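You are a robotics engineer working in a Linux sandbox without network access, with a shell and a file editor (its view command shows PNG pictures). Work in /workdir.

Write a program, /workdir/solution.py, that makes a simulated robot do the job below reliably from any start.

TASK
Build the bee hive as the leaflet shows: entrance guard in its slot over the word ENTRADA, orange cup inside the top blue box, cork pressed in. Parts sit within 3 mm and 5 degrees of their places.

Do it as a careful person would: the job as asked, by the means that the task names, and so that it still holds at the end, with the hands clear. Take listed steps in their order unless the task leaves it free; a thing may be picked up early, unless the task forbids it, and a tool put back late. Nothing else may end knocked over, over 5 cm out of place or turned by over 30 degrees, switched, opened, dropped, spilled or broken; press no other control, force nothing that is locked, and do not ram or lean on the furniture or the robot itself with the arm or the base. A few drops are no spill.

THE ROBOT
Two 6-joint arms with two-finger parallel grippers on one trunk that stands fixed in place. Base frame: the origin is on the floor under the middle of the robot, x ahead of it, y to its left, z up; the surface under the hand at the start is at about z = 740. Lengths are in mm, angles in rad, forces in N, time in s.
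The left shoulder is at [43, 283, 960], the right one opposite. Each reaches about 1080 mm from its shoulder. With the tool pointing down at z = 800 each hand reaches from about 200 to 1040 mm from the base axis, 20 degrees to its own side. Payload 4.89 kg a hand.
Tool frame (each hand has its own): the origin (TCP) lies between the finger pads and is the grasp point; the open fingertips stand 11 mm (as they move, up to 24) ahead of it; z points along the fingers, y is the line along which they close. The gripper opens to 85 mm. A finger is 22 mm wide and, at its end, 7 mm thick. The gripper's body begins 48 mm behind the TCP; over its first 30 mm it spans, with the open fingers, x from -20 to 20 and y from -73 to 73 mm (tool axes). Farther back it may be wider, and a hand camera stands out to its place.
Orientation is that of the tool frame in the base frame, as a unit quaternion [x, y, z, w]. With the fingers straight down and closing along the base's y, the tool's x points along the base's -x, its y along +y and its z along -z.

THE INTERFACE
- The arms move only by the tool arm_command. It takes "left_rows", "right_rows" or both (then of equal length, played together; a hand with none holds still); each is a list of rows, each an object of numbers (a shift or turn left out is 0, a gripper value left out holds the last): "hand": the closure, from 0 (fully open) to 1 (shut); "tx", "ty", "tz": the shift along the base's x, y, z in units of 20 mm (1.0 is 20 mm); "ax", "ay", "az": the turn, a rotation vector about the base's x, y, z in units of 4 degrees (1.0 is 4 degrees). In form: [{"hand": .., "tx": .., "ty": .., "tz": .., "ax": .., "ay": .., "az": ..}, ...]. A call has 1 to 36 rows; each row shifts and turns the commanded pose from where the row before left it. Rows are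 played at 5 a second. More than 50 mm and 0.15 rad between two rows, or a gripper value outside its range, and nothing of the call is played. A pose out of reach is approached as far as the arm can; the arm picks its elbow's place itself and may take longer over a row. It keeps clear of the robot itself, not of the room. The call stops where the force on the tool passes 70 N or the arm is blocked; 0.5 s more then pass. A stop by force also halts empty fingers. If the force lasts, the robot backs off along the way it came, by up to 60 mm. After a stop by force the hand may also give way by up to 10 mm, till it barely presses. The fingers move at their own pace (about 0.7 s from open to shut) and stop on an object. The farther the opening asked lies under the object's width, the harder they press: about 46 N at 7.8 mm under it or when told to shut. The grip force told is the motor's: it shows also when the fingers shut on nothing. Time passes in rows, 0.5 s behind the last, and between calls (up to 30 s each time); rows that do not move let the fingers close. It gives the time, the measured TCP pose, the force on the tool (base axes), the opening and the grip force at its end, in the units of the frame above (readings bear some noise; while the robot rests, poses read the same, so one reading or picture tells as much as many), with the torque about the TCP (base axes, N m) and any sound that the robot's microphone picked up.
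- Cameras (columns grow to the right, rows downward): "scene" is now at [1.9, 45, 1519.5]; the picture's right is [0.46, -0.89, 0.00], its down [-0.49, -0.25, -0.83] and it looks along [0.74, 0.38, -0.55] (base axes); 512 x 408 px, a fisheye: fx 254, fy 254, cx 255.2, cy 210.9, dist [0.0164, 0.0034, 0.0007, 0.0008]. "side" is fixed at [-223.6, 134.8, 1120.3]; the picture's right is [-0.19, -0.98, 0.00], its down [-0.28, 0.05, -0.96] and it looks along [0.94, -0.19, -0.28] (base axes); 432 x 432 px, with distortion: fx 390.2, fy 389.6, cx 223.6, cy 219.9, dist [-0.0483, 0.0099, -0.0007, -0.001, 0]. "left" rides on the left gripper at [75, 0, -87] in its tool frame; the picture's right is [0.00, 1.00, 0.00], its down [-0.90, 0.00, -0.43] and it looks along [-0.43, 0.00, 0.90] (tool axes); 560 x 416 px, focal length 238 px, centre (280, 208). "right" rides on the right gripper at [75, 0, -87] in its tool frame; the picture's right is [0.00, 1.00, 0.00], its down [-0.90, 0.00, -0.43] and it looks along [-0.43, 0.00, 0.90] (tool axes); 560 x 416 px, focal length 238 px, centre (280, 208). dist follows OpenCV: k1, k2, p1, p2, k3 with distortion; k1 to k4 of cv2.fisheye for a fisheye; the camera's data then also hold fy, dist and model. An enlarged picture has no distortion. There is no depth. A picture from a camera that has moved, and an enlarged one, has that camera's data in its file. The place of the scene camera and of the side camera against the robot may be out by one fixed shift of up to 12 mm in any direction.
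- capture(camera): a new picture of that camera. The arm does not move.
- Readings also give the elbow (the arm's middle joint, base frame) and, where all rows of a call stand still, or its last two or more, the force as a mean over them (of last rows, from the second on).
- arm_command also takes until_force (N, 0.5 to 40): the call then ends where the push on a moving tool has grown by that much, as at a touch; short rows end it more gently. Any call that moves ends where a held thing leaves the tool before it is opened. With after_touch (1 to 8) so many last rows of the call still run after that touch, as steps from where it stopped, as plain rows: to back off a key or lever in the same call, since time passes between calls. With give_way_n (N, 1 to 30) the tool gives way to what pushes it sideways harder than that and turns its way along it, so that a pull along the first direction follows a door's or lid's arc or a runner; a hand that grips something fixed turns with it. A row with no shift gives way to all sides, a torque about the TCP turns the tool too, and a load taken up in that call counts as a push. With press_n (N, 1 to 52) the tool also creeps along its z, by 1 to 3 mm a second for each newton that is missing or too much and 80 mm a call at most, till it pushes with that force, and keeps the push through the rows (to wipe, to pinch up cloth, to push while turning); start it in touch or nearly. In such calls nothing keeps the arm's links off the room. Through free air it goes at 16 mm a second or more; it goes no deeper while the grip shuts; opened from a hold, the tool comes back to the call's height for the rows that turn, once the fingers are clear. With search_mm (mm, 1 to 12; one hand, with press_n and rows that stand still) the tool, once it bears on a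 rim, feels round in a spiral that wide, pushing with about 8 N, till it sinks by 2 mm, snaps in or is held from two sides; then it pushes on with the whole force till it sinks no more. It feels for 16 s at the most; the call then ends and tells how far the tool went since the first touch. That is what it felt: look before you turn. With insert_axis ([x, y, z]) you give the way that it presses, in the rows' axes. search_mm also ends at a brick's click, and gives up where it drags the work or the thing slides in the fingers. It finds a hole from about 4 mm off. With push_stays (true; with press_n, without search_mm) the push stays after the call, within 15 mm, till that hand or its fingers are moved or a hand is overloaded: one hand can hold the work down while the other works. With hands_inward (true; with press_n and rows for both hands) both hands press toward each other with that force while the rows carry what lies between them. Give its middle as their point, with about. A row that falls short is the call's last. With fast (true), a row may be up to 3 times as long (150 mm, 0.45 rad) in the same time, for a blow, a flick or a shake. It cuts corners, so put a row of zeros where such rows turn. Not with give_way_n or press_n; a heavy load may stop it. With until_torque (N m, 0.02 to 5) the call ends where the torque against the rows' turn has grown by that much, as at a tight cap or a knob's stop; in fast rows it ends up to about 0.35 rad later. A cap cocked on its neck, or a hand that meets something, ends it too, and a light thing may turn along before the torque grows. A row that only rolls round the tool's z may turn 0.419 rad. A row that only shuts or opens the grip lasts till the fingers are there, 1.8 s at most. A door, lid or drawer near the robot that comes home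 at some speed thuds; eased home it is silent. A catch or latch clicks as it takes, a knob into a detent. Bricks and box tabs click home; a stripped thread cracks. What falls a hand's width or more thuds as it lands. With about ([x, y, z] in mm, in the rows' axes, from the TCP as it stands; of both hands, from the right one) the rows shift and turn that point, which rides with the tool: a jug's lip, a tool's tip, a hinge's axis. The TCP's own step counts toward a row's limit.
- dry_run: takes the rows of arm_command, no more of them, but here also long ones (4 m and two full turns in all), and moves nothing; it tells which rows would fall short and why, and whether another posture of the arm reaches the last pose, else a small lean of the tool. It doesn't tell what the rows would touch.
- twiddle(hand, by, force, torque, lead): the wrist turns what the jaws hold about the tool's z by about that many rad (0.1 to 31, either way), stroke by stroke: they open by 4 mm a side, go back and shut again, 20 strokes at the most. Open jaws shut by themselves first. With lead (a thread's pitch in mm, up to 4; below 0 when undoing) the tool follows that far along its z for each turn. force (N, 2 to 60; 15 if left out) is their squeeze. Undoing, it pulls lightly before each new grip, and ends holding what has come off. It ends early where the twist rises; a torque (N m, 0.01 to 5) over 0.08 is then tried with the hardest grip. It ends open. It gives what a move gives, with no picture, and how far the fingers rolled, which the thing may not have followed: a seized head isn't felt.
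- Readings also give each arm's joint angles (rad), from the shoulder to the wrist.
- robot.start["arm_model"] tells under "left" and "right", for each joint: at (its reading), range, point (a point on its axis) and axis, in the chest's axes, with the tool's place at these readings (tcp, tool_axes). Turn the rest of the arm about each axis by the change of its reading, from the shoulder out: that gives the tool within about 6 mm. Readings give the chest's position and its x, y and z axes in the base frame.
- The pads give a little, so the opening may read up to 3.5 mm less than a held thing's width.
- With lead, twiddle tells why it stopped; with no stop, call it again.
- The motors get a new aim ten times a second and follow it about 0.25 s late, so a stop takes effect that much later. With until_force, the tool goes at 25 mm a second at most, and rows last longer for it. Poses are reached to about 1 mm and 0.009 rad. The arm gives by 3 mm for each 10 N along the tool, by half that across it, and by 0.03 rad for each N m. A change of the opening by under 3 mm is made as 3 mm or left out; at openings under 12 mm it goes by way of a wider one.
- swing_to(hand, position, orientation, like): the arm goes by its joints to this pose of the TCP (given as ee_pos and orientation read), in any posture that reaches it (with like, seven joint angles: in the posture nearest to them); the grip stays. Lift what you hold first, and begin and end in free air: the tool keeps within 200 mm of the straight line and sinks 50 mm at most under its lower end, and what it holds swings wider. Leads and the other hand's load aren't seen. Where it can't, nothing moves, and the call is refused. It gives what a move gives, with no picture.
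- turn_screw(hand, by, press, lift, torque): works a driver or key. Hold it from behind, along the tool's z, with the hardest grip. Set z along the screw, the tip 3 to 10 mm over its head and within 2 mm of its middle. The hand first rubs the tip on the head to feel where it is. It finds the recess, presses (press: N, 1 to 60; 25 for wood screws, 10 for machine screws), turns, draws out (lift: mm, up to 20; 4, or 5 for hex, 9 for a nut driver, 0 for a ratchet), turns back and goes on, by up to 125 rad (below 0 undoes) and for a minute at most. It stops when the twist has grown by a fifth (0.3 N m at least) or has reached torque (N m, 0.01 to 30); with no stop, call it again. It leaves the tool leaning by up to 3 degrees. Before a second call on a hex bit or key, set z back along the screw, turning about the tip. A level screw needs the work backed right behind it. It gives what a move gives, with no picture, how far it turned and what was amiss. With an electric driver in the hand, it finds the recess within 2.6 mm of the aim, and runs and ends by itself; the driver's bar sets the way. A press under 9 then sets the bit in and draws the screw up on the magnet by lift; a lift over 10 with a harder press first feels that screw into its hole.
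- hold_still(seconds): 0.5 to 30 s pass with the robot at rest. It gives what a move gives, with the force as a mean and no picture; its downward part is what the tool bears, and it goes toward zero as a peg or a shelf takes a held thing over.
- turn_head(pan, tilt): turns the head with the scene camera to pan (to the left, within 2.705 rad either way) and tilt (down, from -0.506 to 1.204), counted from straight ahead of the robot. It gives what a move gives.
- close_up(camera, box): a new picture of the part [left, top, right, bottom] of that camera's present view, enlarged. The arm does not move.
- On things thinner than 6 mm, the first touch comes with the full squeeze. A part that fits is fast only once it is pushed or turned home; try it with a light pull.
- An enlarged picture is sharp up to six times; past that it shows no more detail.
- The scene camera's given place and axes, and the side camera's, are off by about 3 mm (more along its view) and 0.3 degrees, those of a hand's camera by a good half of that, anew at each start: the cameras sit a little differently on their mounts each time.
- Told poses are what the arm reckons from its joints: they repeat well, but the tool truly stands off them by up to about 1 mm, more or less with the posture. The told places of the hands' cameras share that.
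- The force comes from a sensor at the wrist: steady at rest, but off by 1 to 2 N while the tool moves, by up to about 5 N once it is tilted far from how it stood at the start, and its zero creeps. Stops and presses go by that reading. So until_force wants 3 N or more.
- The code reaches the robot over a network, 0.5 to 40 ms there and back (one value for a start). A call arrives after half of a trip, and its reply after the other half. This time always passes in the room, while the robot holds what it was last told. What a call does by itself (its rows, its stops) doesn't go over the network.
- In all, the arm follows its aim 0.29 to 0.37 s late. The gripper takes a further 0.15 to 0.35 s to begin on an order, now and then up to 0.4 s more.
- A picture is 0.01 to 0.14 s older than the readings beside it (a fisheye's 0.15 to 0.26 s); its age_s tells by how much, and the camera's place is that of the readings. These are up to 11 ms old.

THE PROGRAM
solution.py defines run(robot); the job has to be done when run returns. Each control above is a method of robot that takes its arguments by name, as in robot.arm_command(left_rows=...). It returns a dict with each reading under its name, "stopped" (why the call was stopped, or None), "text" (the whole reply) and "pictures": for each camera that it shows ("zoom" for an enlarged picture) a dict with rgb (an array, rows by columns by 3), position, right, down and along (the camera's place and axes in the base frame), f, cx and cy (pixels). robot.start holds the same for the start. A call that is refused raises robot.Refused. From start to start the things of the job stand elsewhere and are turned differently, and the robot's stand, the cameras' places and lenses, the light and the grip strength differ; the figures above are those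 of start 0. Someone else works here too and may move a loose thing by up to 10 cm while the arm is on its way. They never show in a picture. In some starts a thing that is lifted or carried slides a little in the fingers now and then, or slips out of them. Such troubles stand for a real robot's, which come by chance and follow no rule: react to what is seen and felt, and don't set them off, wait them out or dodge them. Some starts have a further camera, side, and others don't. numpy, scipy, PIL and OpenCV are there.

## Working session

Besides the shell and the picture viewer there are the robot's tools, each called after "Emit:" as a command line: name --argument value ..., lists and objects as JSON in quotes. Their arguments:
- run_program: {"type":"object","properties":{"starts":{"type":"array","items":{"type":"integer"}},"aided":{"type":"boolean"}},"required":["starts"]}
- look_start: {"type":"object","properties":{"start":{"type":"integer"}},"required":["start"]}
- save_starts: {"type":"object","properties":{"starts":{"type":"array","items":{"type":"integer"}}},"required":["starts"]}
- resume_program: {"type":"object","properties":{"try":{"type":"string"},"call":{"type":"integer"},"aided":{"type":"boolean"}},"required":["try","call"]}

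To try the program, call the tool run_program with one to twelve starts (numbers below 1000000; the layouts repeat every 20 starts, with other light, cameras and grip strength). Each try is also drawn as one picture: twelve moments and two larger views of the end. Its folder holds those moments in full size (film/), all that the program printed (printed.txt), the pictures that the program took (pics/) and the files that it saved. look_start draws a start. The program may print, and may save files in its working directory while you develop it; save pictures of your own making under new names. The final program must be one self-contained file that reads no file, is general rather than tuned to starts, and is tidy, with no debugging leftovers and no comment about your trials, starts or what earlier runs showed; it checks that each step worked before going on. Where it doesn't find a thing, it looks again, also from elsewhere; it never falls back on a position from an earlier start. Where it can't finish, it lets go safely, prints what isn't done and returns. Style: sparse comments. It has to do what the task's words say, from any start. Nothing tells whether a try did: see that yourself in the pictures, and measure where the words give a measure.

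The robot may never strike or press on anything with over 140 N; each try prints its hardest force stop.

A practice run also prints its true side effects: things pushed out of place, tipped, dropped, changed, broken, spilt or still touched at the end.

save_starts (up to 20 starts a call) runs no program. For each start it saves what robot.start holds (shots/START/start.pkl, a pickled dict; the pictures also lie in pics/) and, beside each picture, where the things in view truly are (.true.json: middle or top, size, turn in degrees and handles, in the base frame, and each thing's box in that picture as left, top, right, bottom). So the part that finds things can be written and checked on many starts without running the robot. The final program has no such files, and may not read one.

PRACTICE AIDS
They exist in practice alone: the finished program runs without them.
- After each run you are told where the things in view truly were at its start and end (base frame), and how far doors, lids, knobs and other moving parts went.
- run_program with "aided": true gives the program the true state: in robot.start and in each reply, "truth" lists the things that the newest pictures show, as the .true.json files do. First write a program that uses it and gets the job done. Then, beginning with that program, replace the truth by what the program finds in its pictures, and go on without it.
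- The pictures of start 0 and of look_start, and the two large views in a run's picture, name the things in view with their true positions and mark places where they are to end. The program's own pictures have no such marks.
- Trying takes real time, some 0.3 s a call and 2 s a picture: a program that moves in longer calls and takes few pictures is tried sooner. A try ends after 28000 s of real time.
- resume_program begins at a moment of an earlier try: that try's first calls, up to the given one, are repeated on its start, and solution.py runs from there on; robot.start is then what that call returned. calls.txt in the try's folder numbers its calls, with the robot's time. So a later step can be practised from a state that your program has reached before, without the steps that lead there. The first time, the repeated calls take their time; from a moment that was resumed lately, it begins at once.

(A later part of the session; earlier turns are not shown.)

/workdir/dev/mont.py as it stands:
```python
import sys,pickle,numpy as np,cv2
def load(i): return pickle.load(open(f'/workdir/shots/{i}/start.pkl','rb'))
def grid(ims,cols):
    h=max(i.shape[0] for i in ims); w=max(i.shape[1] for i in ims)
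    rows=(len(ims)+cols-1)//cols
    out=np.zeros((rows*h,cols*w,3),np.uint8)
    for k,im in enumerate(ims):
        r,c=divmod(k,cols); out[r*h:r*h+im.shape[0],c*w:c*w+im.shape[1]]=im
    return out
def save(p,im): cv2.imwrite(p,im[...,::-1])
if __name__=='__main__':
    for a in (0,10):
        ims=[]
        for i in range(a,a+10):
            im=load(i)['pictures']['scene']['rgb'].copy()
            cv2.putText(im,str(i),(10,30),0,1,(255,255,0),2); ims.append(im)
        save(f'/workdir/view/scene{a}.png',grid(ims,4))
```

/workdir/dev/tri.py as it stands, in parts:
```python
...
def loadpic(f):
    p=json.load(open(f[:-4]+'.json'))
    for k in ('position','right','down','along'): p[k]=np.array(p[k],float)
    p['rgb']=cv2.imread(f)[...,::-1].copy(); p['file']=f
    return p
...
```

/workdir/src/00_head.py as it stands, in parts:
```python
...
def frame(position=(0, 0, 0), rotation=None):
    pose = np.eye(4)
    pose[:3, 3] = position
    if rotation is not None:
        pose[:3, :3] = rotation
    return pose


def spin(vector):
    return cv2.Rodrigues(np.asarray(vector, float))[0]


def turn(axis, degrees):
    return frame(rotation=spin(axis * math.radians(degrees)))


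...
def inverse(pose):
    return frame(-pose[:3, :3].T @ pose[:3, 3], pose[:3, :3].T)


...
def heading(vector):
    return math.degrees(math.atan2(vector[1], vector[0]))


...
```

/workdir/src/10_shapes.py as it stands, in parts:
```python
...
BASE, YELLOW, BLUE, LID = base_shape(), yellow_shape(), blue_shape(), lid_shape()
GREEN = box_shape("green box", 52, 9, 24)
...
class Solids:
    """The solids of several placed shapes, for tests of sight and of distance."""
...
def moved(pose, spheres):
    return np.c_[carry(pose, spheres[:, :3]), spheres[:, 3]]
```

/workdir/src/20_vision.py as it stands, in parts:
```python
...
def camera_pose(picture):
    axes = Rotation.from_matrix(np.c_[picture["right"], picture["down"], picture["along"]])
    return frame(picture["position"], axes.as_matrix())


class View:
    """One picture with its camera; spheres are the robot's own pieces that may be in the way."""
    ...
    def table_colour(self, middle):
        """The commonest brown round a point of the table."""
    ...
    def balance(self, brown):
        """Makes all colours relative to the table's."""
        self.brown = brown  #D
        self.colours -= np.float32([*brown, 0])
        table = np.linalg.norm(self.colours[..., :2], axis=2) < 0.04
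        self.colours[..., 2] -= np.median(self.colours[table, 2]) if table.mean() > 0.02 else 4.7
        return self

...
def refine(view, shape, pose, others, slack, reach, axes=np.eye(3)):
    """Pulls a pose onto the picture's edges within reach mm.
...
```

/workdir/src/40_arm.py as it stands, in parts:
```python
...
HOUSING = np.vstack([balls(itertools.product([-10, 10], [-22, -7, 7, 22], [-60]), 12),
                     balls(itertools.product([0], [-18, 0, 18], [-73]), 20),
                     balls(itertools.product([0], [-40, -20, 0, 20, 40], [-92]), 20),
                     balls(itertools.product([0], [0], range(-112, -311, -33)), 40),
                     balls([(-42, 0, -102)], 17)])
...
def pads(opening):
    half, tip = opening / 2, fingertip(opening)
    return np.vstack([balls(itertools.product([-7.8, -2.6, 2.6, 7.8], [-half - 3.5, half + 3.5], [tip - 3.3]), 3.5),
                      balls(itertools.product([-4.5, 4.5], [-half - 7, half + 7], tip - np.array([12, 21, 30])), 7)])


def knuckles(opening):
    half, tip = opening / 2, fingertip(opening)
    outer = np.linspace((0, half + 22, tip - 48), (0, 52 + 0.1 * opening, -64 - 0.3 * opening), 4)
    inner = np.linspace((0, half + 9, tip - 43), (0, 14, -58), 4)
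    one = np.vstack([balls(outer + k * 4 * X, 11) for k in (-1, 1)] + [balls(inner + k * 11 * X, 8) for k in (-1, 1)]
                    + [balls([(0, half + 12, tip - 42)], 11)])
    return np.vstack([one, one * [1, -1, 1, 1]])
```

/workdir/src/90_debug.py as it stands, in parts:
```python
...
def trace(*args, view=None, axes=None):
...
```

View /workdir/view/a.png

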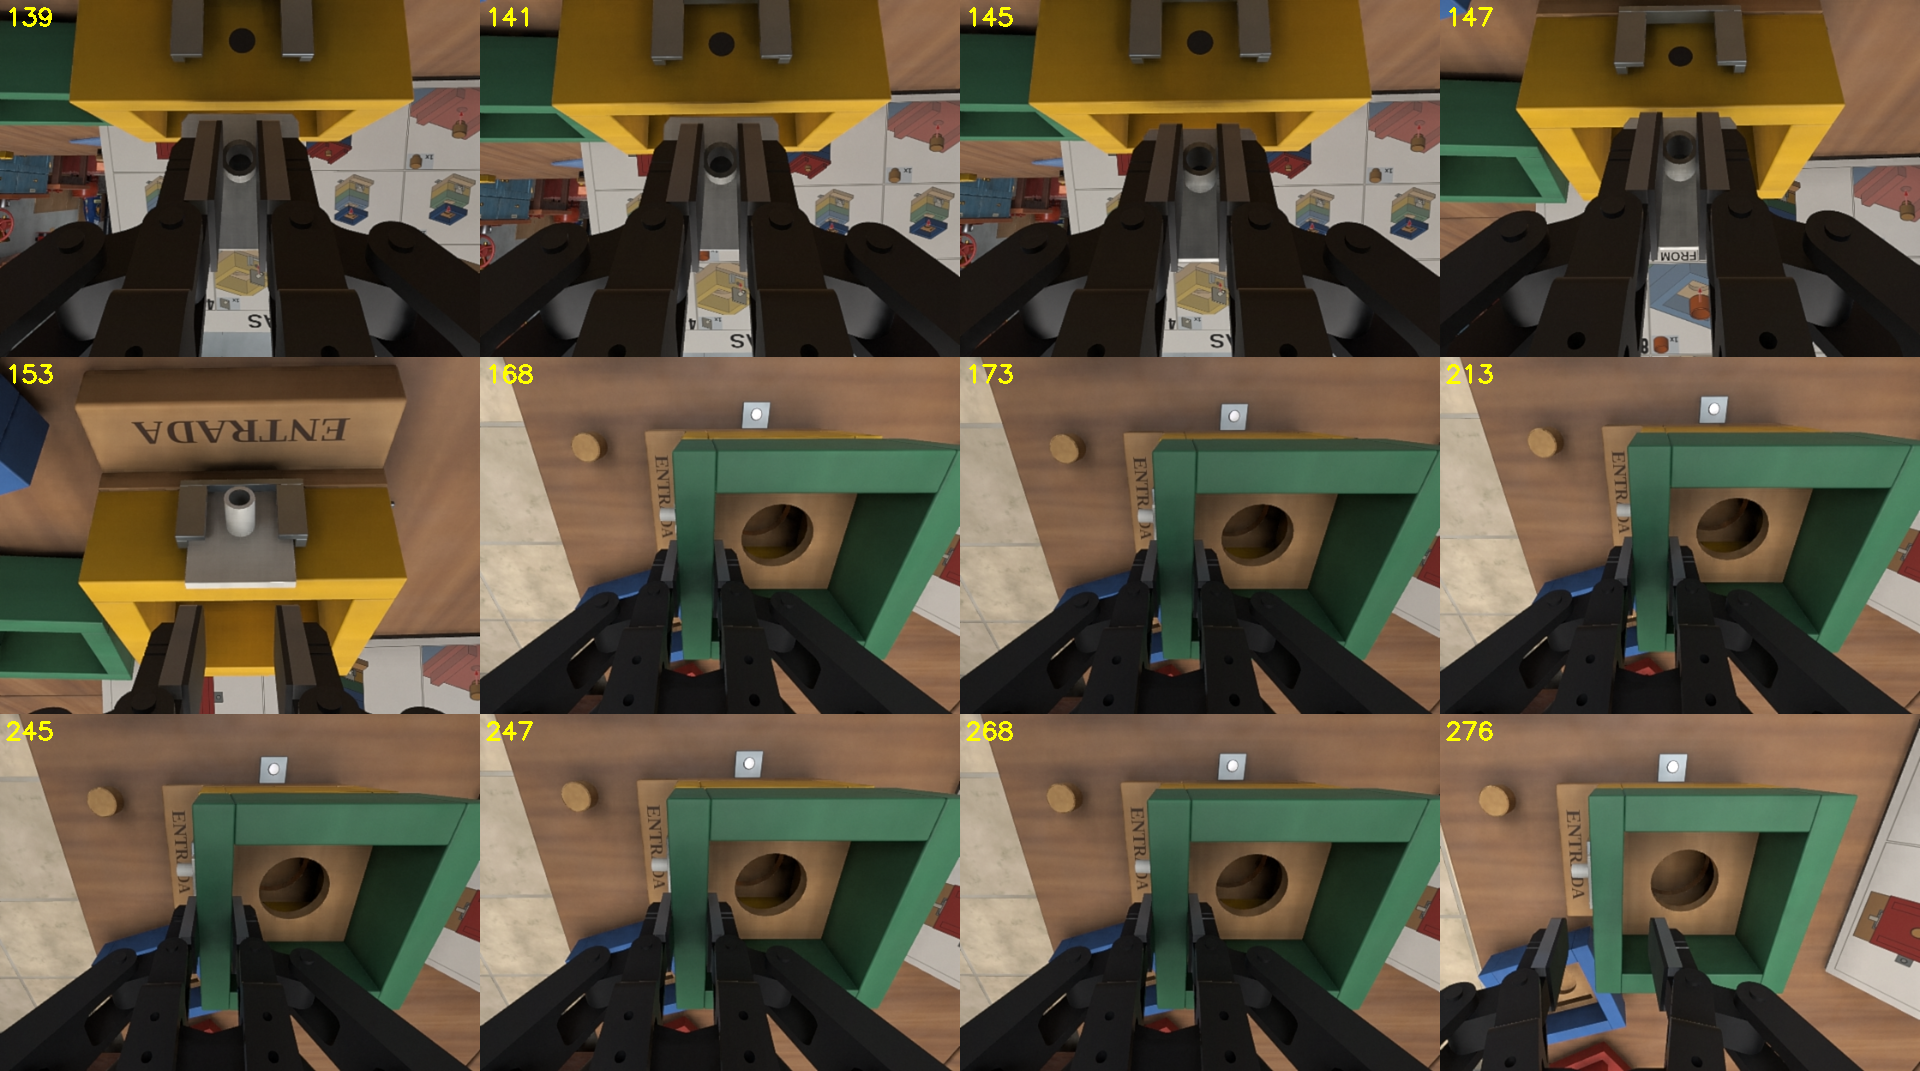

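```bash
cd /workdir; grep -E "camera|fixed|check|lower" runs/030_start1020/trace.txt | cut -c1-190; cat > dev/r1.py <<'E'
exec(open('/workdir/dev/common.py').read())
import re
l=[x for x in open('/workdir/runs/030_start1020/trace.txt') if 'camera right' in x][0]
a=[json.loads(x) for x in re.findall(r'\[[^\]]*\]',l)]
corr=frame(a[0],spin(np.radians(a[1]))); base=frame(a[2][:3])@turn(Z,a[2][3])
brown=None
def V(k,gap,kind='zoom'):
    global brown
    p=loadpic(f'/workdir/runs/029_start1020/pics/{k:03d}_{kind}.png')
    tool=camera_pose(p)@inverse(frame((75,0,-87),Rotation.from_matrix(np.c_[[0,1,0],[-.9,0,-.43],[-.43,0,.9]]).as_matrix()))
    v=View(p,corr,moved(tool,np.vstack([pads(gap),knuckles(gap),HOUSING[:11]]))); v.tool=tool
    if brown is None: brown=v.table_colour(base[:3,3])
    return v.balance(brown)
V(25,85,'right')
def rel(P):
    Q=inverse(base)@P; return np.round(Q[:3,3],2),round(heading(Q[:3,0]),2)
Y0=base@frame((0,0,24))
for k,g in ((121,60),(139,11),(141,11),(145,11),(147,11),(153,21)):
    v=V(k,g); f=refine(v,YELLOW,Y0,Solids([(BASE,base)]),np.array([4,4,1.5,.15,.15,3]),4); print(k,'yellow',*rel(f.pose),round(f.edge,2),round(f.in_sight,2))
for k in (168,173,179,184,189,195,202,208,213,218,245,247,252,257,263,268,276,280):
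    v=V(k,17 if k<270 else 40); best=max((refine(v,GREEN,base@frame((0,0,z))@turn(Z,t),Solids([]),np.array([4,4,5,2,2,3]),7) for z in (69,82) for t in (0,180)),key=lambda f:f.edge); print(k,'green',*rel(best.pose),round(best.edge,2))
E
python dev/r1.py
```

```text
c16 24s camera left [1.16, -1.46, -1.7] [-0.01, 0.0, -0.01] [689.33, -3.31, 740.01, -44.95] cost 1.64
c25 25s camera right [1.7, 0.16, 0.85] [-0.05, 0.03, 0.0] [690.05, -3.25, 740.02, -44.92] cost 1.71
c39 28s #25 fixed base [[689.5, -3.4, 740.0] yaw -45.0 tilt 0.3 e0.85 c0.94 s1.00 m54] d[-0.6, -0.2, -0.0] w[0.1, -0.3, -0.1]
c55 29s lower [0.12, 0.17, -0.2] [-1.4, -0.2, 0.8] [0.01, -0.2, -0.02]
c59 29s #30 check yellow box [[689.3, -3.4, 764.4] yaw -45.3 tilt 0.2 e0.93 c0.95 s0.86 m63 r0] d[-0.0, 0.1, 0.3] w[-0.4, 0.0, -0.3]
c74 31s #37 fixed yellow box [[689.1, -2.7, 764.3] yaw -45.3 tilt 0.0 e0.98 c0.99 s0.35 m32 r0] d[-0.2, 0.7, -0.1] w[-0.0, 0.0, 0.0]
c80 31s #38 fixed yellow box [[689.8, -3.0, 764.3] yaw -44.9 tilt 0.2 e0.81 c0.96 s0.66 m41 r10] d[0.6, -0.3, 0.0] w[0.0, -0.2, 0.3]
c80 31s #39 check guard [[643.7, -47.6, 778.3] yaw -44.4 tilt 2.5 e0.82 c0.91 s0.88 m23] d[-1.0, -0.5, 2.0] w[2.4, 0.4, 0.5]
c83 32s #40 fixed yellow box [[690.5, -3.2, 764.4] yaw -45.0 tilt 0.1 e0.97 c0.88 s0.96 m78 r0] d[0.7, -0.2, 0.1] w[-0.0, 0.0, -0.0]
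c98 32s lower [-0.45, 0.02, 0.05] [-0.8, 0.5, 0.5] [-0.06, -0.12, 0.05]
c104 33s #45 check green box [[690.1, -3.2, 809.3] yaw 135.1 tilt 0.3 e0.93 c0.99 s0.87 m64] d[-0.1, -0.9, -0.1] w[-0.3, 0.2, -179.9]
c107 33s #46 fixed green box [[688.9, -3.5, 809.2] yaw 135.1 tilt 0.1 e0.95 c0.96 s0.97 m72] d[-1.2, -0.3, -0.1] w[0.1, -0.1, -0.1]
c125 36s lower [0.42, -0.01, 0.12] [-0.9, 0.0, 0.7] [-0.11, -0.1, -0.03]
c130 37s #52 check blue box [[690.0, -3.4, 854.2] yaw 134.9 tilt 0.3 e0.94 c1.00 s0.87 m77] d[0.6, 0.9, -0.0] w[-0.5, 0.1, 179.9]
c133 37s #53 fixed blue box [[690.2, -3.2, 854.7] yaw 135.0 tilt 0.0 e0.97 c0.99 s0.97 m88] d[0.2, 0.2, 0.5] w[0.0, -0.0, 0.1]
c150 40s lower [0.22, 0.41, -0.07] [-0.2, 0.7, 0.9] [-0.11, -0.04, -0.01]
c156 40s #58 check blue box [[690.0, -4.2, 889.4] yaw 134.9 tilt 0.2 e0.91 c0.99 s0.89 m73] d[0.6, -0.8, -0.3] w[0.3, 0.1, 179.9]
c159 41s #59 fixed blue box [[688.9, -4.8, 889.4] yaw 134.8 tilt 0.1 e0.94 c0.99 s0.97 m83] d[-1.1, -0.5, -0.0] w[-0.0, -0.1, -0.1]
c176 43s #65 fixed blue box [[689.1, -4.6, 889.5] yaw 134.8 tilt 0.2 e0.90 c0.99 s0.55 m42] d[0.2, 0.1, 0.1] w[0.0, -0.1, -0.0]
c178 43s lower [-0.31, 0.03, -0.14] [0.3, -0.4, 0.4] [0.07, 0.0, 0.03]
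c182 44s #66 fixed blue box [[689.3, -4.6, 889.4] yaw 134.9 tilt 0.2 e0.93 c0.99 s0.72 m57] d[0.2, 0.1, -0.1] w[-0.0, -0.1, 0.1]
c182 44s #67 check cup [[688.7, -3.8, 894.6] yaw 14.8 tilt 0.3 e0.96 c0.84 s0.87 m37] d[-0.9, 0.3, 0.3] w[-0.4, 0.3, 59.9]
c185 44s #68 fixed blue box [[690.0, -4.6, 889.7] yaw 134.9 tilt 0.2 e0.97 c0.99 s0.90 m81] d[0.7, -0.0, 0.3] w[0.0, 0.0, 0.0]
c205 47s lower [-0.04, -0.31, 0.42] [0.9, 0.7, 0.6] [-0.01, 0.04, 0.03]
c210 47s #74 check lid [[690.4, -3.4, 924.5] yaw 134.6 tilt 0.3 e0.87 c0.96 s0.94 m45] d[-0.5, 1.2, -0.2] w[-0.2, 0.1, 179.7]
c225 51s #80 fixed lid [[690.3, -3.5, 924.8] yaw 134.6 tilt 0.0 e0.82 c0.90 s0.59 m27] d[-0.1, -0.1, 0.3] w[-0.0, -0.0, 0.0]
c227 51s lower [0.17, -0.03, 0.1] [-0.4, 0.3, 1.7] [-0.06, -0.05, -0.01]
c231 52s #81 fixed lid [[689.2, -4.0, 925.0] yaw 134.4 tilt 0.1 e0.79 c0.91 s0.63 m24] d[-1.1, -0.5, 0.2] w[-0.0, 0.0, -0.1]
c231 52s #82 check cork [[689.9, -3.9, 937.2] yaw -0.4 tilt 0.0 e0.91 c0.98 s0.81 m23] d[0.4, 0.5, -0.9] w[0.1, 0.1, 45.1]
121 yellow [-0.09  0.19 24.41] -0.28 0.97 1.0
139 yellow [1.000e-02 3.000e-01 2.448e+01] -0.3 0.91 0.81
141 yellow [ 0.1   0.76 24.74] -0.31 0.92 0.82
145 yellow [-0.15  1.32 24.98] -0.05 0.92 0.8
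147 yellow [-0.18  1.05 24.49] -0.03 0.91 0.79
153 yellow [ 0.03  1.13 24.38] -0.03 0.87 0.79
168 green [ 0.73  1.97 83.48] -0.02 0.88
173 green [-0.63  3.26 83.59] -0.02 0.87
179 green [ 0.73  1.71 83.41] -179.85 0.87
184 green [-1.33  2.52 83.99] -0.06 0.87
189 green [-0.1   1.82 84.18] -0.41 0.9
195 green [-0.39  3.81 79.58] 179.9 0.88
202 green [ 1.06  3.8  83.6 ] -0.02 0.88
208 green [-1.55  4.4  83.09] -0.08 0.88
213 green [-1.6   0.28 83.34] 179.88 0.88
218 green [ 1.73  0.25 83.45] 179.84 0.88
245 green [ 0.55  2.26 80.6 ] -0.08 0.89
247 green [ 0.51  2.13 83.12] -0.06 0.87
252 green [-0.53  3.5  83.32] -0.04 0.87
257 green [ 1.22  1.71 83.03] -0.47 0.88
263 green [-0.73  1.72 82.6 ] -0.07 0.87
268 green [-0.49  0.8  83.53] 0.05 0.88
276 green [-4.800e-01  3.000e-02  6.939e+01] 0.08 0.91
280 green [-1.55  2.07 67.93] 0.0 0.92
```

```bash
cd /workdir; cat src/20_vision.py; cat src/40_arm.py | head -50
```

```text
# ---------------------------------------------------------------- vision

# Colours against the table's: log red/green and log green/blue, their spread, and
# the span of log brightness.
TINTS = {
    BASE: ((-0.03, 0.11), 0.06, (0.0, 9)),
    YELLOW: ((-0.03, 0.70), 0.17, (-9, 9)),
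    GREEN: ((-0.72, 0.0), 0.20, (-9, 9)),
    BLUE: ((-0.60, -0.60), 0.20, (-9, 9)),
    LID: ((0.46, -0.19), 0.14, (-9, 9)),
    CUP: ((0.24, 0.33), 0.13, (-9, 9)),
    CORK: ((-0.03, 0.115), 0.05, (-0.7, 9)),
    GUARD: ((-0.22, -0.21), 0.10, (-0.2, 9)),
    BLOCK: ((0.01, -0.07), 0.08, (-9, -0.17)),
    LEAFLET: ((-0.23, -0.22), 0.10, (0.0, 9)),
}


def log_colours(rgb):
    level = np.log(cv2.GaussianBlur(rgb.astype(np.float32), (0, 0), 0.9) + 6)
    return np.dstack([level[..., 0] - level[..., 1], level[..., 1] - level[..., 2], level[..., 1]])


def sample(image, pixels):
    pixels = np.asarray(pixels, np.float32)
    return cv2.remap(image, pixels[..., 0], pixels[..., 1], cv2.INTER_LINEAR, borderMode=cv2.BORDER_REPLICATE)


def camera_pose(picture):
    axes = Rotation.from_matrix(np.c_[picture["right"], picture["down"], picture["along"]])
    return frame(picture["position"], axes.as_matrix())


class View:
    """One picture with its camera; spheres are the robot's own pieces that may be in the way."""

    def __init__(self, picture, correction=LEVEL, spheres=np.zeros((0, 4))):
        self.pose = camera_pose(picture) @ correction
        self.f, self.centre = picture["f"], np.array([picture["cx"], picture["cy"]]) - 0.5
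        self.size, self.spheres, self.likenesses = 2 * self.centre + 1, spheres, {}
        if "rgb" in picture:
            self.size = np.array(picture["rgb"].shape[1::-1])
            self.rgb = picture["rgb"]  #D
            self.image = cv2.GaussianBlur(picture["rgb"].astype(np.float32), (0, 0), 0.7)
            self.colours = log_colours(picture["rgb"])
            self.glare = np.clip((self.image[..., :2] - 212) / 28, 0, 1)

    def table_colour(self, middle):
        """The commonest brown round a point of the table."""
        offsets = np.arange(-300, 301, 5.0)
        points = middle + np.dstack([*np.meshgrid(offsets, offsets), np.zeros((len(offsets),) * 2)])
        colours, glare = (sample(image, self.project(points))[self.in_frame(points)] for image in (self.colours, self.glare))
        weights = (colours[:, 2] > 3.8) * (1.05 - glare[:, 0]) * colours[:, 0] * colours[:, 1]
        counts, a, b = np.histogram2d(*colours[:, :2].T, [52, 65], [[0.06, 0.58], [0.05, 0.70]], weights=weights)
        i, j = np.unravel_index(cv2.GaussianBlur(counts, (0, 0), 2).argmax(), counts.shape)
        return np.array([a[i], b[j]]) + 0.005

    def balance(self, brown):
        """Makes all colours relative to the table's."""
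        self.brown = brown  #D
        self.colours -= np.float32([*brown, 0])
        table = np.linalg.norm(self.colours[..., :2], axis=2) < 0.04
        self.colours[..., 2] -= np.median(self.colours[table, 2]) if table.mean() > 0.02 else 4.7
        return self

    @property
    def eye(self):
        return self.pose[:3, 3]

    def project(self, points):
        local = (np.asarray(points, float) - self.eye) @ self.pose[:3, :3]
        return self.f * local[..., :2] / np.maximum(local[..., 2:], 1.0) + self.centre

    def scale(self, point):
        """Pixels to the mm at a point."""
        return self.f / max((point - self.eye) @ self.pose[:3, 2], 1.0)

    def in_frame(self, points, border=3):
        pixels = self.project(points)
        return (pixels > border).all(-1) & (pixels < self.size - 1 - border).all(-1)

    def shows(self, points, others):
        """Which points lie in the picture, not behind other things or the robot."""
        shown = self.in_frame(points) & ~others.hide(points, self.eye, -0.05)
        if len(self.spheres):
            rays, centres = points - self.eye, self.spheres[:, :3] - self.eye
            depth = unit(rays) @ centres.T
            miss = (centres ** 2).sum(1) - depth ** 2
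            ahead = (depth > 0) & (depth < np.linalg.norm(rays, axis=1)[:, None])
            shown &= ~(ahead & (miss < (self.spheres[:, 3] + 0.4) ** 2)).any(1)
        return shown

    def edges(self, shape, pose, others):
        """Model edge points in sight: place, pixel, normal in the picture, tag; and the share in sight."""
        eye = carry(inverse(pose), self.eye)
        points, tangents, tags = shape.outline(eye)
        facing = ~own_solids(shape).hide(points, eye)
        points, tangents, tags = carry(pose, points[facing]), tangents[facing] @ pose[:3, :3].T, tags[facing]
        keep = self.shows(points, others)
        points, pixels = points[keep], self.project(points[keep])
        normals = unit(self.project(points + 0.1 * tangents[keep]) - pixels)[:, ::-1] * [1, -1]
        return points, pixels, normals, tags[keep], float(keep.mean())

    def likeness(self, shape):
        """From 0 to 1: how much each pixel looks like the shape. Shade deepens a paint, glare bleaches it."""
        if shape not in self.likenesses:
            tint, spread, (dark, bright) = TINTS[shape]
            tint, hue, light = np.float32(tint), self.colours[..., :2], self.colours[..., 2]
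            depth = np.clip(hue @ tint / (tint @ tint), 1, 1 if shape in (GUARD, LEAFLET, BLOCK) else 2)
            miss = depth[..., None] * tint - hue
            miss -= np.clip(miss, 0, self.glare * np.float32([0.3, 0.1 + 0.3 * tint[1].clip(0)]))
            lit = np.clip(np.minimum(light - dark, bright - light) / 0.15 + 0.5, 0, 1)
            self.likenesses[shape] = np.exp(-(miss ** 2).sum(2) / (spread * depth) ** 2 / 2) * lit
        return self.likenesses[shape]

    def likeness_at(self, shape, points):
        return float(sample(self.likeness(shape), self.project(points)[None]).mean())

    def likeness_round(self, shape, pose):
        """How much the picture looks like a shape just outside the shape's outline."""
        hull = cv2.convexHull(np.float32(self.project(carry(pose, shape.points))))[:, 0]
        hull = np.vstack([hull, hull[:1]])
        length = np.r_[0, np.linalg.norm(np.diff(hull, axis=0), axis=1).cumsum()]
        ring = np.array([np.interp(np.linspace(0, length[-1], 40), length, axis) for axis in hull.T]).T
        ring += unit(ring - ring.mean(0)) * (2 + 2.5 * self.scale(pose[:3, 3]))
        return float(sample(self.likeness(shape), ring[None]).mean())

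    def profiles(self, pixels, normals, reach):
        """Colours across edges at half-pixel steps, averaged along them."""
        steps = np.arange(-reach - 1, reach + 1.01, 0.5)
        across = pixels[:, None] + steps[:, None] * normals[:, None]
        along = (normals[:, ::-1] * [1, -1])[:, None]
        return steps, sum(sample(self.image, across + k * along) for k in (-1.5, -0.5, 0.5, 1.5)) / 4

    def steps_near(self, pixels, normals, reach):
        """Offsets and weights of the strongest colour steps across each edge point."""
        steps, profile = self.profiles(pixels, normals, reach)
        slope = np.linalg.norm(profile[:, 2:] - profile[:, :-2], axis=2)
        a, b, c = slope[:, :-2], slope[:, 1:-1], slope[:, 2:]
        offsets = steps[2:-2] + 0.25 * (a - c) / np.minimum(a - 2 * b + c, -1e-6)
        weights = np.where((b >= a) & (b > c), np.clip((b - 2.0) / 4, 0, 1) * b ** 0.3 / 2, 0)
        best = np.argsort(-weights, axis=1)[:, :4]
        return np.take_along_axis(offsets, best, 1), np.take_along_axis(weights, best, 1)


@functools.cache
def own_solids(shape):
    return Solids([(shape, LEVEL)])


def lit_skin(shape, pose, eye):
    """Points of a shape's surface that face both the eye and the sky."""
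    solids, up = own_solids(shape), pose[2, :3]
    skin = shape.skin[solids.gaps(balls(shape.skin - up, 0), 1) < -0.3]
    return skin[~solids.hide(skin, carry(inverse(pose), eye)) & ~solids.hide(skin, 1000 * up, -1.5)]


class Fit:
    """A pose and how well a picture bears it out."""

    def __init__(self, view, shape, pose, others):
        self.shape, self.pose, self.expected, self.favour = shape, pose, False, 1.0
        self.possible = not shape.small or others.room_for(shape, pose) > -5.5
        _, pixels, normals, tags, self.in_sight = view.edges(shape, pose, others)
        self.edge = self.colour = self.spill = self.evidence = self.rails = 0.0
        if len(pixels) < 8:
            self.in_sight = 0.0
            return
        tolerance = max(1.0, 0.35 * view.scale(pose[:3, 3]))
        offsets, weights = view.steps_near(pixels, normals, 2 * tolerance + 1)
        support = np.minimum(weights * 1.5, 1) * np.exp(-(offsets / tolerance) ** 4 / 2)
        hit = support.max(1)
        self.rails = float((hit[tags == "rail"] - 0.5).sum())
        seam = tags == "seam"
        if seam.any():
            steps, profile = view.profiles(pixels[seam], normals[seam], 2 + tolerance)
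            shade = np.log(profile.sum(2) + 10)
            dip = np.minimum(shade[:, 0], shade[:, -1]) - shade[:, np.abs(steps) <= tolerance].min(1)
            hit[seam] = np.clip(dip / 0.05, 0, 1)
        crowd = np.exp(-((pixels[:, None] - pixels) ** 2).sum(2) / 4).sum(1)
        weight = np.where(tags == "weak", 0.4, 1.0) / crowd
        self.edge = float(np.average(hit, weights=np.where(seam, 1e-6, weight)))
        self.evidence = float(((hit - 0.6) * weight).sum()) * 1.25
        skin = carry(pose, lit_skin(shape, pose, view.eye))
        skin = skin[view.shows(skin, others)]
        if len(skin):
            self.colour = view.likeness_at(shape, skin)
        if shape in (GUARD, CORK):
            self.spill = view.likeness_round(shape, pose)
            self.colour *= 1 - self.spill

    @property
    def good(self):
        return (self.possible and self.in_sight > 0.25 and self.edge > 0.55
                and (self.colour > 0.3 or self.expected and self.crisp))

    @property
    def sure(self):
        return self.good and self.edge + 0.15 * self.colour > 0.76

    @property
    def crisp(self):
        """The edges alone leave no doubt, whatever the shade does to the colour."""
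        return self.in_sight > 0.25 and self.edge > 0.82

    @property
    def certain(self):
        return self.good and self.edge > 0.85 and self.in_sight > 0.5 and self.spill < 0.15

    @property
    def merit(self):
        if not self.good:
            return self.edge + self.colour - 100
        trust = 1.15 if self.expected else self.favour * min(1.0, 0.4 + self.colour)
        return (self.evidence + 5) * trust * (1 - self.spill)


def refine(view, shape, pose, others, slack, reach, axes=np.eye(3)):
    """Pulls a pose onto the picture's edges within reach mm.

    slack is how far it may be off in mm and degrees along and about the three axes.
    """
    prior = np.diag(1 / np.r_[slack[:3], np.radians(slack[3:])] ** 2)
    total = np.zeros(6)
    scale = view.scale(carry(pose, shape.middle))
    finest = max(0.8, 0.25 * scale)
    widths = np.maximum(np.array([0.55, 0.3, 0.12, 0]) * min(reach * scale, 60), finest)
    for width, next_width in zip(widths, [*widths[1:], finest]):
        points, pixels, normals, tags, _ = view.edges(shape, pose, others)
        if len(points) < 8:
            break
        middle = carry(pose, shape.middle)
        offsets, weights = view.steps_near(pixels, normals, 2 * width + 1)
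        weights *= np.select([tags == "seam", tags == "weak"], [0, 0.4], 1)[:, None]
        local = (points - view.eye) @ view.pose[:3, :3]
        pull = np.c_[normals, -(normals * local[:, :2]).sum(1) / local[:, 2]] * view.f / local[:, 2:]
        pull = pull @ view.pose[:3, :3].T
        jacobian = np.c_[pull @ axes, np.cross(points - middle, pull) @ axes]
        step = np.zeros(6)
        for sigma in np.geomspace(width, next_width, 5):
            trust = weights * np.exp(-((offsets - (jacobian @ step)[:, None]) / sigma) ** 2 / 2)
            mass = trust.sum(1) + 1e-9
            weighted = jacobian.T * mass / (mass + 0.25) / (sigma ** 2 + finest ** 2)
            step = np.linalg.solve(weighted @ jacobian + prior,
                                   weighted @ ((trust * offsets).sum(1) / mass) - prior @ total)
        total += step
        pose = frame(middle + axes @ step[:3], spin(axes @ step[3:])) @ frame(-middle) @ pose
    return Fit(view, shape, pose, others)


FREE_SLACK = np.array([8, 8, 8, 6, 6, 8])


def flat_slack(shape, pose, rise):
    """How far off a thing on a level top may be; the cup on its side lies a little aslant."""
    tilt = 4 if shape is CUP and shape.rolls(pose) else 0.1
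    return np.array([15, 15, rise, tilt, tilt, 15])


def best_reading(view, fit, others):
    """Of the turns of a part that look nearly the same, the one that the picture speaks for."""
    fits = [fit] + [Fit(view, fit.shape, fit.pose @ other, others) for other in fit.shape.lookalikes[1:]]
    return max(fits, key=lambda f: f.merit + 1.5 * (f is fit))


def match_near(view, shape, spot, others, span, rise=0.5, fallen=False):
    """Searches all turns and ways of resting within span mm of a spot on a level surface."""
    cell = max(1.0, shape.radius / (18 if fallen else 32))
    middle = spot + shape.middle
    zoom = min(1.0, 1 / (cell * view.scale(middle)))
    pitch = max(1, round(1.5 * cell * zoom * view.scale(middle)))
    far = math.ceil(span * view.scale(middle) * zoom / pitch)
    half = int(1.7 * shape.radius * view.scale(middle) * zoom) + far * pitch + 4
    corner = view.project(middle) - half / zoom
    grid = np.dstack(np.meshgrid(*[np.arange(2 * half + 1)] * 2)) / zoom + corner
    blur = max(0.3, 0.45 / zoom)
    chip = sample(cv2.GaussianBlur(view.image, (0, 0), blur), grid)
    tint = sample(cv2.GaussianBlur(view.likeness(shape), (0, 0), blur), grid)
    gx, gy = (cv2.Sobel(chip, cv2.CV_32F, *order) / 8 for order in ((1, 0), (0, 1)))
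    strength = np.sqrt((gx * gx + gy * gy).sum(2))
    response = []
    for a in np.arange(12) * np.pi / 12:
        across = np.linalg.norm(gx * math.cos(a) + gy * math.sin(a), axis=2)
        across = np.float32((across / (strength + 1e-3)) ** 4 * across / (across + 9))
        response.append(cv2.GaussianBlur(cv2.dilate(across, np.ones((pitch + 1 - pitch % 2,) * 2)), (0, 0), 0.7))
    response = np.array(response)
    shifts = np.array(list(itertools.product(range(-far, far + 1), repeat=2))) * pitch

    def cells(pixels):
        index = np.clip(np.rint((pixels - corner) * zoom).astype(int)[:, None] + shifts, 0, 2 * half)
        return index[..., 1], index[..., 0]

    found, nothing = [], Solids([])
    for rest in shape.tumbles if fallen else shape.rests:
        if shape.round:
            yaws = [0] if abs(rest[2, 2]) > 0.99 else range(0, 360, 15)
        elif fallen:
            yaws = range(0, 360, 12)
        else:
            yaws = np.arange(0, 360 // (len(shape.twins) * len(shape.lookalikes)), 12 if shape is GUARD else 4.5)
        for yaw in np.add.outer(yaws, [0, 90, 180, 270] if shape is BASE else [0]).ravel():
            pose = frame(spot) @ turn(Z, yaw) @ rest
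            _, pixels, normals, tags, _ = view.edges(shape, pose, nothing)
            skin = lit_skin(shape, pose, view.eye)
            if len(pixels) < 8 or not len(skin):
                continue
            use = (tags != "seam") & (tags != "rail")
            bins = np.rint(np.arctan2(normals[use, 1], normals[use, 0]) * 12 / np.pi).astype(int) % 12
            score = response[(bins[:, None], *cells(pixels[use]))].mean(0)
            score *= 0.3 + tint[cells(view.project(carry(pose, skin)))].mean(0)
            found.append((score.max(), pose, shifts[score.argmax()] / zoom))
    fits, reach = [], max(2.5 * cell, 3 / view.scale(middle))

    def settle(pose):
        return refine(view, shape, pose, others, FREE_SLACK if fallen else flat_slack(shape, pose, rise), reach)

    for _, pose, shift in sorted(found, key=lambda f: -f[0])[:30 if fallen else 12 if shape is GUARD else 5]:
        centre = carry(pose, shape.middle)
        ray = view.pose[:3, :3] @ np.r_[(view.project(centre) + shift - view.centre) / view.f, 1]
        pose = shifted(pose, view.eye + ray * (centre - view.eye)[2] / ray[2] - centre)
        fits.append(settle(refine(view, shape, pose, others, 2 * FREE_SLACK, reach).pose if fallen else pose))
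    if fits and (fallen or shape.round):
        best = max(fits, key=lambda f: f.merit)
        fits += [settle(best.pose @ other) for other in shape.near_likes]
    return max((best_reading(view, fit, others) for fit in fits), key=lambda f: f.merit, default=None)


def search(view, shape, others, level, centre, span, rise=0.5, count=1, fallen=False):
    """Looks for a shape at centre and within span mm of it; if it has fallen, also aslant or on other things."""
    spots = [np.r_[centre[:2], level]] if span < 300 and view.in_frame(centre) else []
    if fallen and spots:
        around = centre + np.array(list(itertools.product((-12, 12), (-12, 12), [25])))
        heights = np.r_[centre[2] - shape.height / 2, around[:, 2] - others.sink(around, level)]
        for height in np.sort(heights):
            if height > spots[-1][2] + 6:
                ray = centre - view.eye
                spots.append(centre + ray * (height + shape.height / 3 - centre[2]) / ray[2] - Z * shape.height / 3)
    if span:
        cell = max(3.0, shape.radius / 12)
        offsets = np.arange(-span, span + 1, cell)
        table = np.dstack([*np.meshgrid(centre[0] + offsets, centre[1] + offsets), np.full((len(offsets),) * 2, level)])
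        spots += tinted_spots(view, shape, others, table, cell)[:count + (1 if fallen else 4)]
        if fallen:
            heights = np.float32([400 - others.sink(row + 400 * Z, level) for row in table])
            heights = cv2.dilate(heights, np.ones((1 if shape.small else 13,) * 2))
            tops = tinted_spots(view, shape, others, table + heights[..., None] * Z, cell)
            spots += [spot for spot in tops if spot[2] > level + 4][:count + 1]
    fits = [match_near(view, shape, spot, others, 0.5 * shape.radius + 8, rise, fallen) for spot in spots]
    fits = [fit for fit in fits if fit and fit.good and is_borne(shape, fit.pose, others, level, 4 + 2 * rise + 6 * fallen)]
    if fallen:
        fits = [fit for fit in fits if not shape.small or others.room_for(shape, fit.pose) < 6]
        for fit in fits:
            fit.favour = 0.85
    return sorted(fits, key=lambda f: -f.merit * f.colour)


def is_borne(shape, pose, others, level, slack):
    """Whether a shape would lie on the table or on another part; nothing stays on the steep leaflet."""
    parts = Solids([(other, place) for other, place in others.placed if other is not LEAFLET])
    return abs(min(parts.room_for(shape, pose), shape.lowest(pose) - level)) < slack


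def tinted_spots(view, shape, others, ground, cell):
    """Points of a grid over which a picture has a patch of the shape's colour, the strongest first."""
    points = ground + 0.6 * shape.height * Z
    tint = sample(view.likeness(shape), view.project(points)) * view.in_frame(points, 0)
    busy = np.flatnonzero(tint > 0.05)
    for chunk in np.array_split(busy, len(busy) // 3000 + 1):
        tint.flat[chunk[others.hide(points.reshape(-1, 3)[chunk], view.eye, 5.0)]] = 0
    sigma = 0.5 * shape.radius / cell
    blob = cv2.GaussianBlur(tint, (0, 0), sigma)
    least = max(0.05, 0.25 * blob.max())
    if shape.small:
        blob, least = blob - 2.3 * cv2.GaussianBlur(tint, (0, 0), 2.5 * sigma), 0.012
    peaks = np.argwhere((blob >= cv2.dilate(blob, np.ones((2 * round(1.5 * sigma) + 1,) * 2))) & (blob > least))
    return [ground[i, j] for i, j in sorted(peaks, key=lambda p: -blob[tuple(p)])]


def find_leaflet(views, near):
    """The stand of the leaflet near a point of the table: white inside its rim and not outside."""
    rim, along = LEAFLET.points[::2], LEAFLET.tangents[::2]
    inward = rim.mean(0) - rim
    inward = unit(inward - along * (inward * along).sum(1, keepdims=True))
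    best = (0.0, near, heading(near) - 90)
    for step, count, turns in ((24, 20, 12), (8, 5, 4), (2.5, 4, 4)):
        _, centre, middle_yaw = best
        offsets = np.arange(-count, count + 1) * step
        spots = centre + np.array(list(itertools.product(offsets, offsets, [0])))
        whites = [cv2.GaussianBlur(v.likeness(LEAFLET), (0, 0), 0.4 * step * v.scale(near)) for v in views]
        best = (0.0, centre, middle_yaw)
        for yaw in middle_yaw + np.arange(-turns, turns + 1) * step / 4:
            inside, outside = (carry(turn(Z, yaw), rim + k * (0.7 * step + 2) * inward) + spots[:, None] for k in (1, -1))
            score = sum(((sample(white, v.project(inside)) - sample(white, v.project(outside))) * v.in_frame(outside)).mean(1)
                        for v, white in zip(views, whites))
            best = max(best, (score.max(), spots[score.argmax()], yaw), key=lambda b: b[0])
    return frame(best[1]) @ turn(Z, best[2]) if best[0] > 0.25 else None

# ---------------------------------------------------------------- kinematics

class Arm:
    """Closed-form kinematics of one arm, elbow up, in its own six angles."""

    def __init__(self, start, hand):
        model = start["arm_model"][hand]
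        point, axis = np.array(model["point"]), np.array(model["axis"])
        self.root = point[0] + start["chest position"]
        across = unit(axis[1])
        flat = point - np.outer(point @ across, across)
        self.upper, self.fore = np.linalg.norm(flat[3] - flat[1]), np.linalg.norm(flat[4] - flat[3])
        self.offset = (point[6] - point[0]) @ across
        self.fore_offset = (point[4] - point[0]) @ across
        self.wrist = abs((point[6] - point[5]) @ axis[5])
        self.tool = abs((np.array(model["tcp"]) - point[5]) @ axis[6])
        self.roll_limit = model["range"][6][1] - 0.07

    def solve(self, pose):
        """Angles for a tool pose and the reach to spare in mm (below 0: out of reach)."""
        along = pose[:3, 2]
        centre = pose[:3, 3] - self.tool * along - self.root
        swing = math.atan2(centre[1], centre[0]) - math.asin(self.offset / max(math.hypot(*centre[:2]), 250))
        out = np.array([math.cos(swing), math.sin(swing), 0])
        across = np.array([-out[1], out[0], 0])
        pitch = math.atan2(along @ out, -along[2])
        link = out * math.cos(pitch) + Z * math.sin(pitch)
        r, h = (centre - self.wrist * link) @ out, (centre - self.wrist * link)[2]
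        span = math.hypot(r, h)
        bend = math.acos(np.clip((span ** 2 - self.upper ** 2 - self.fore ** 2) / (2 * self.upper * self.fore), -1, 1))
        rise = math.atan2(h, r) + math.atan2(self.fore * math.sin(bend), self.upper + self.fore * math.cos(bend))
        lean = math.asin(np.clip(along @ across, -1, 1))
        roll = math.atan2(pose[:3, 1] @ link, -pose[:3, 0] @ link)
        spare = min(self.upper + self.fore - span, span - 240, 500 * (self.roll_limit - abs(roll)),
                    500 * (1.15 - abs(lean)), 500 * (1.35 - abs(pitch)))
        return np.array([swing, rise, bend, pitch, lean, roll]), spare

    def place(self, angles):
        """Tool pose, and the arm's links as spheres (x, y, z, radius)."""
        swing, rise, bend, pitch, lean, roll = angles
        out = np.array([math.cos(swing), math.sin(swing), 0])
        across = np.array([-out[1], out[0], 0])

        def ray(angle):
            return out * math.cos(angle) + Z * math.sin(angle)

        elbow = self.root + self.upper * ray(rise) + self.fore_offset * across
        first = elbow + self.fore * ray(rise - bend)
        second = first + (self.offset - self.fore_offset) * across
```

```bash
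cd /workdir; cat dev/ed.py dev/q4.py; sed -n 50,90p src/40_arm.py; grep -h -E "STOP.*left the tool" runs/0[12]*/trace.txt | cut -c1-60,120-220 | head -70; grep -l "tilt 1[67][0-9]" runs/*/trace.txt | wc -l;  grep -H -E "spot (yellow|green|blue) box.*tilt (1[0-9][0-9]|[6-9][0-9])\." runs/0[12]*/trace.txt | awk '{print $1,$5,$6,$13,$14}' | sort | uniq | head -40
```

```text
def sub(f,*pairs):
    f='/workdir/src/'+f; s=open(f).read()
    for a,b in zip(pairs[::2],pairs[1::2]):
        assert s.count(a)==1,(s.count(a),a)
        s=s.replace(a,b)
    open(f,'w').write(s)
def swap(f,start,end,new):
    f='/workdir/src/'+f; s=open(f).read(); a=s.index(start); b=s.index(end,a+1) if end else len(s)
    open(f,'w').write(s[:a]+new+s[b:])
# nominal dry run of the whole plan for every layout
exec(open('/workdir/dev/q2.py').read().split("def one(")[0])
def move(job,step,story):
    thing=step.thing
    for _ in range(4):
        plan=job.choose(step)
        if plan is None: story.append(thing.shape.name[:4]+':NONE'); return
        if plan.later is None and step is not job.current: return
        hand,g=plan.hand,plan.grasp
        job.reach(hand,plan.start,g.opening)
        put(job,hand,shifted(thing.pose@g.pose,20*Z),g.width); hand.load,hand.width,hand.hold=thing,g.width,inverse(g.pose)
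        if plan.later is None:
            G=shifted(plan.goal@g.pose,max(step.over+16,step.parent.shape.height-step.place[2,3]+12)*Z); t1=time.time(); legs=job.planner(thing).delivery(hand,G); t1=time.time()-t1
            peak=max(thing.shape.lowest(p@hand.hold) for leg in legs[:-1] for p in leg)-740; job.bring(hand,G)
            story.append(thing.shape.name[:4]+':'+hand.name[0]+(str((legs[-1][0]-G)[:2,3].round().astype(int).tolist()).replace(' ','') if legs[-1] else '-')+f'^{peak:.0f}/{t1:.0f}s')
            put(job,hand,shifted(plan.goal,plan.drop*Z)@g.pose,g.opening); job.release(hand,g.opening,plan.goal); thing.placed=True; thing.pose=job.ideal(step); return
        job.travel(hand,shifted(plan.goal,(LOOSE_HEIGHT+10)*Z)@g.pose); story.append(thing.shape.name[:4]+':stage')
        put(job,hand,plan.goal@g.pose,g.opening); job.release(hand,g.opening,plan.goal)
        if step is not job.current: return
def one(L):
    job=offline(RUNS[L]); fake(job); story=[]; t0=time.time()
    try:
        job.current=job.steps[0]
        for n in (1,5,7): move(job,job.steps[n],story)
        for step in job.steps: job.current=step; move(job,step,story)
    except Trouble as e: story.append('FAIL '+str(e))
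    return f"{L} {time.time()-t0:.0f}s "+' '.join(story)
with Pool(2) as p: print(*p.map(one,sorted(RUNS),1),sep='\n')
        second = first + (self.offset - self.fore_offset) * across
        link = ray(pitch)
        along = ray(pitch - math.pi / 2) * math.cos(lean) + across * math.sin(lean)
        x = -link * math.cos(roll) - np.cross(along, link) * math.sin(roll)
        third = second + self.wrist * link
        pose = frame(third + self.tool * along, np.c_[x, np.cross(along, x), along])
        beyond = unit(first - second)
        links = np.vstack([np.linspace(elbow, first, 8), np.linspace(first + 20 * beyond, second, 4),
                           np.linspace(second - 20 * link, third, 4)])
        return pose, balls(links, 48)


DOWN = frame(rotation=np.diag([-1.0, 1.0, -1.0]))
OPEN = 85.0
HOUSING = np.vstack([balls(itertools.product([-10, 10], [-22, -7, 7, 22], [-60]), 12),
                     balls(itertools.product([0], [-18, 0, 18], [-73]), 20),
                     balls(itertools.product([0], [-40, -20, 0, 20, 40], [-92]), 20),
                     balls(itertools.product([0], [0], range(-112, -311, -33)), 40),
                     balls([(-42, 0, -102)], 17)])
CAMERA = np.vstack([balls([(80, 0, -99)], 22), balls([(52, 0, -104)], 16)])


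def fingertip(opening):
    """How far the fingertips stand ahead of the TCP."""
    return math.sqrt(57.15 ** 2 - (opening / 2 - 4.9) ** 2) - 32.3


def pads(opening):
    half, tip = opening / 2, fingertip(opening)
    return np.vstack([balls(itertools.product([-7.8, -2.6, 2.6, 7.8], [-half - 3.5, half + 3.5], [tip - 3.3]), 3.5),
                      balls(itertools.product([-4.5, 4.5], [-half - 7, half + 7], tip - np.array([12, 21, 30])), 7)])


def knuckles(opening):
    half, tip = opening / 2, fingertip(opening)
    outer = np.linspace((0, half + 22, tip - 48), (0, 52 + 0.1 * opening, -64 - 0.3 * opening), 4)
    inner = np.linspace((0, half + 9, tip - 43), (0, 14, -58), 4)
    one = np.vstack([balls(outer + k * 4 * X, 11) for k in (-1, 1)] + [balls(inner + k * 11 * X, 8) for k in (-1, 1)]
                    + [balls([(0, half + 12, tip - 42)], 11)])
    return np.vstack([one, one * [1, -1, 1, 1]])
c195 38s STOP right stopped in row 5 (right hand): the held  one [-0.1, -0.9, 0.4]
c168 36s STOP right stopped in row 15 (right hand): the heldd one [-0.3, 0.7, 1.0] [800.3, -160.7, 968.9] 335.40
c201 45s STOP right stopped in row 5 (right hand): the held  one [0.4, -0.3, 0.0] [784.4, -185.7, 855.8] 413.50
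c612 400s STOP right stopped in row 7 (right hand): the heldd one [0.1, -0.5, 0.8] [734.5, -132.1, 1004.5] 1463.40
c48 32s STOP left stopped in row 4 (left hand): the held thie [0.2, 0.1, 1.3] [830.2, 135.2, 867.8] 115.50
c234 83s STOP left stopped in row 6 (left hand): the held thne [-0.3, -0.2, 0.3] [711.9, 14.8, 1006.5] 489.00
c104 35s STOP left stopped in row 6 (left hand): the held thne [0.4, 0.2, 0.1] [706.8, 246.5, 856.8] 219.80
c281 45s STOP right stopped in row 4 (right hand): the held  one [-0.6, 0.5, 0.2] [861.7, -342.4, 809.3] 507.90
c280 57s STOP left stopped in row 2 (left hand): the held thne [0.0, 0.0, -0.1] [883.4, 221.4, 851.9] 529.10
c267 78s STOP left stopped in row 3 (left hand): the held thne [0.4, 0.5, 0.5] [644.7, 169.5, 853.7] 532.70
c86 46s STOP left stopped in row 4 (left hand): the held thie [-0.8, 2.2, -0.4] [584.1, 306.4, 925.9] 187.70
c119 71s STOP left stopped in row 8 (left hand): the held thne [-0.2, 1.5, -0.7] [664.6, 279.1, 871.4] 261.00
c243 102s STOP left stopped in row 15 (left hand): the held  one [-0.3, 0.1, 0.0] [612.2, 169.9, 847.0] 493.20
c326 171s STOP left stopped in row 8 (left hand): the held tone [-0.6, 0.2, 0.3] [684.2, 239.4, 856.2] 645.80
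c547 230s STOP left stopped in row 11 (left hand): the held  one [-0.5, -0.1, 0.1] [592.7, -28.8, 949.6] 1029.20
c607 259s STOP left stopped in row 13 (left hand): the held  one [-0.6, 0.5, 0.2] [584.6, -38.7, 901.7] 1162.20
c170 129s STOP right stopped in row 4 (right hand): the heldd one [-0.5, -1.0, 0.1] [628.5, -106.7, 951.3] 432.80
c724 441s STOP right stopped in row 9 (right hand): the heldd one [0.5, -0.6, 0.4] [700.1, 20.5, 946.4] 1618.40
c145 69s STOP left stopped in row 21 (left hand): the held tone [-0.1, -0.7, -0.2] [655.1, 68.5, 902.0] 311.40
c173 37s STOP right stopped in row 3 (right hand): the held  one [-0.6, -0.4, 0.4] [782.8, 11.2, 853.6] 342.10
c298 43s STOP right stopped in row 1 (right hand): the held  one [-0.2, 0.0, -0.1] [835.1, -216.1, 1030.5] 513.80
c87 27s STOP left stopped in row 7 (left hand): the held thie [0.5, -0.6, -0.6] [642.7, 178.0, 854.3] 186.20
c249 42s STOP right stopped in row 4 (right hand): the held  one [0.1, 0.5, -0.2] [789.3, -435.2, 808.7] 460.30
c207 36s STOP right stopped in row 8 (right hand): the held  one [-0.1, -0.6, 1.3] [711.7, -62.0, 1005.5] 394.20
c208 32s STOP right stopped in row 4 (right hand): the held  one [0.0, -0.3, 0.5] [925.3, -320.7, 810.0] 369.70
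c118 26s STOP right stopped in row 3 (right hand): the held  one [0.0, 1.3, -0.8] [731.4, -139.3, 854.0] 229.10
c140 29s STOP left stopped in row 4 (left hand): the held thne [0.2, 0.1, -0.5] [788.3, 129.7, 960.4] 256.80
c180 44s STOP right stopped in row 10 (right hand): the heldd one [-0.1, -0.2, -0.2] [822.2, -47.6, 983.0] 353.60
c216 41s STOP right stopped in row 4 (right hand): the held  one [0.0, 0.0, -0.9] [858.4, -441.4, 810.4] 402.90
c256 44s STOP left stopped in row 14 (left hand): the held tone [0.1, 0.1, 0.4] [855.9, 104.2, 998.2] 470.40
c290 101s STOP left stopped in row 4 (left hand): the held tone [-1.7, -0.9, 0.0] [848.7, 28.3, 951.0] 562.60
c343 94s STOP left stopped in row 7 (left hand): the held thne [0.1, 1.4, -0.2] [703.5, 193.5, 852.2] 616.90
c380 133s STOP left stopped in row 6 (left hand): the held tone [0.7, 0.6, 0.0] [655.9, 237.7, 877.1] 711.00
c439 178s STOP left stopped in row 6 (left hand): the held tone [1.1, 0.4, -0.6] [734.5, 156.6, 1011.9] 843.30
c249 66s STOP right stopped in row 13 (right hand): the heldd one [0.2, -0.7, -0.8] [844.0, -352.4, 864.3] 476.50
16
runs/020_start60/trace.txt:c193 yellow box 169.8 e0.30
runs/020_start60/trace.txt:c195 yellow box 171.1 e0.33
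runs/020_start60/trace.txt:c252 yellow box 175.4 e0.22
runs/020_start60/trace.txt:c254 yellow box 178.3 e0.32
runs/020_start60/trace.txt:c271 yellow box 171.2 e0.30
runs/020_start60/trace.txt:c273 yellow box 168.1 e0.39
runs/020_start60/trace.txt:c296 yellow box 119.9 e0.56
runs/020_start60/trace.txt:c322 yellow box 171.8 e0.23
runs/020_start60/trace.txt:c324 yellow box 168.9 e0.33
runs/020_start60/trace.txt:c387 yellow box 170.3 e0.30
runs/020_start60/trace.txt:c389 yellow box 172.5 e0.22
runs/020_start63/trace.txt:c110 green box 179.2 e0.96
runs/020_start63/trace.txt:c112 green box 179.8 e0.98
runs/020_start63/trace.txt:c114 green box 179.7 e0.98
runs/020_start63/trace.txt:c116 green box 179.8 e0.98
runs/020_start63/trace.txt:c118 green box 179.8 e0.98
runs/020_start64/trace.txt:c99 yellow box 179.7 e0.83
```

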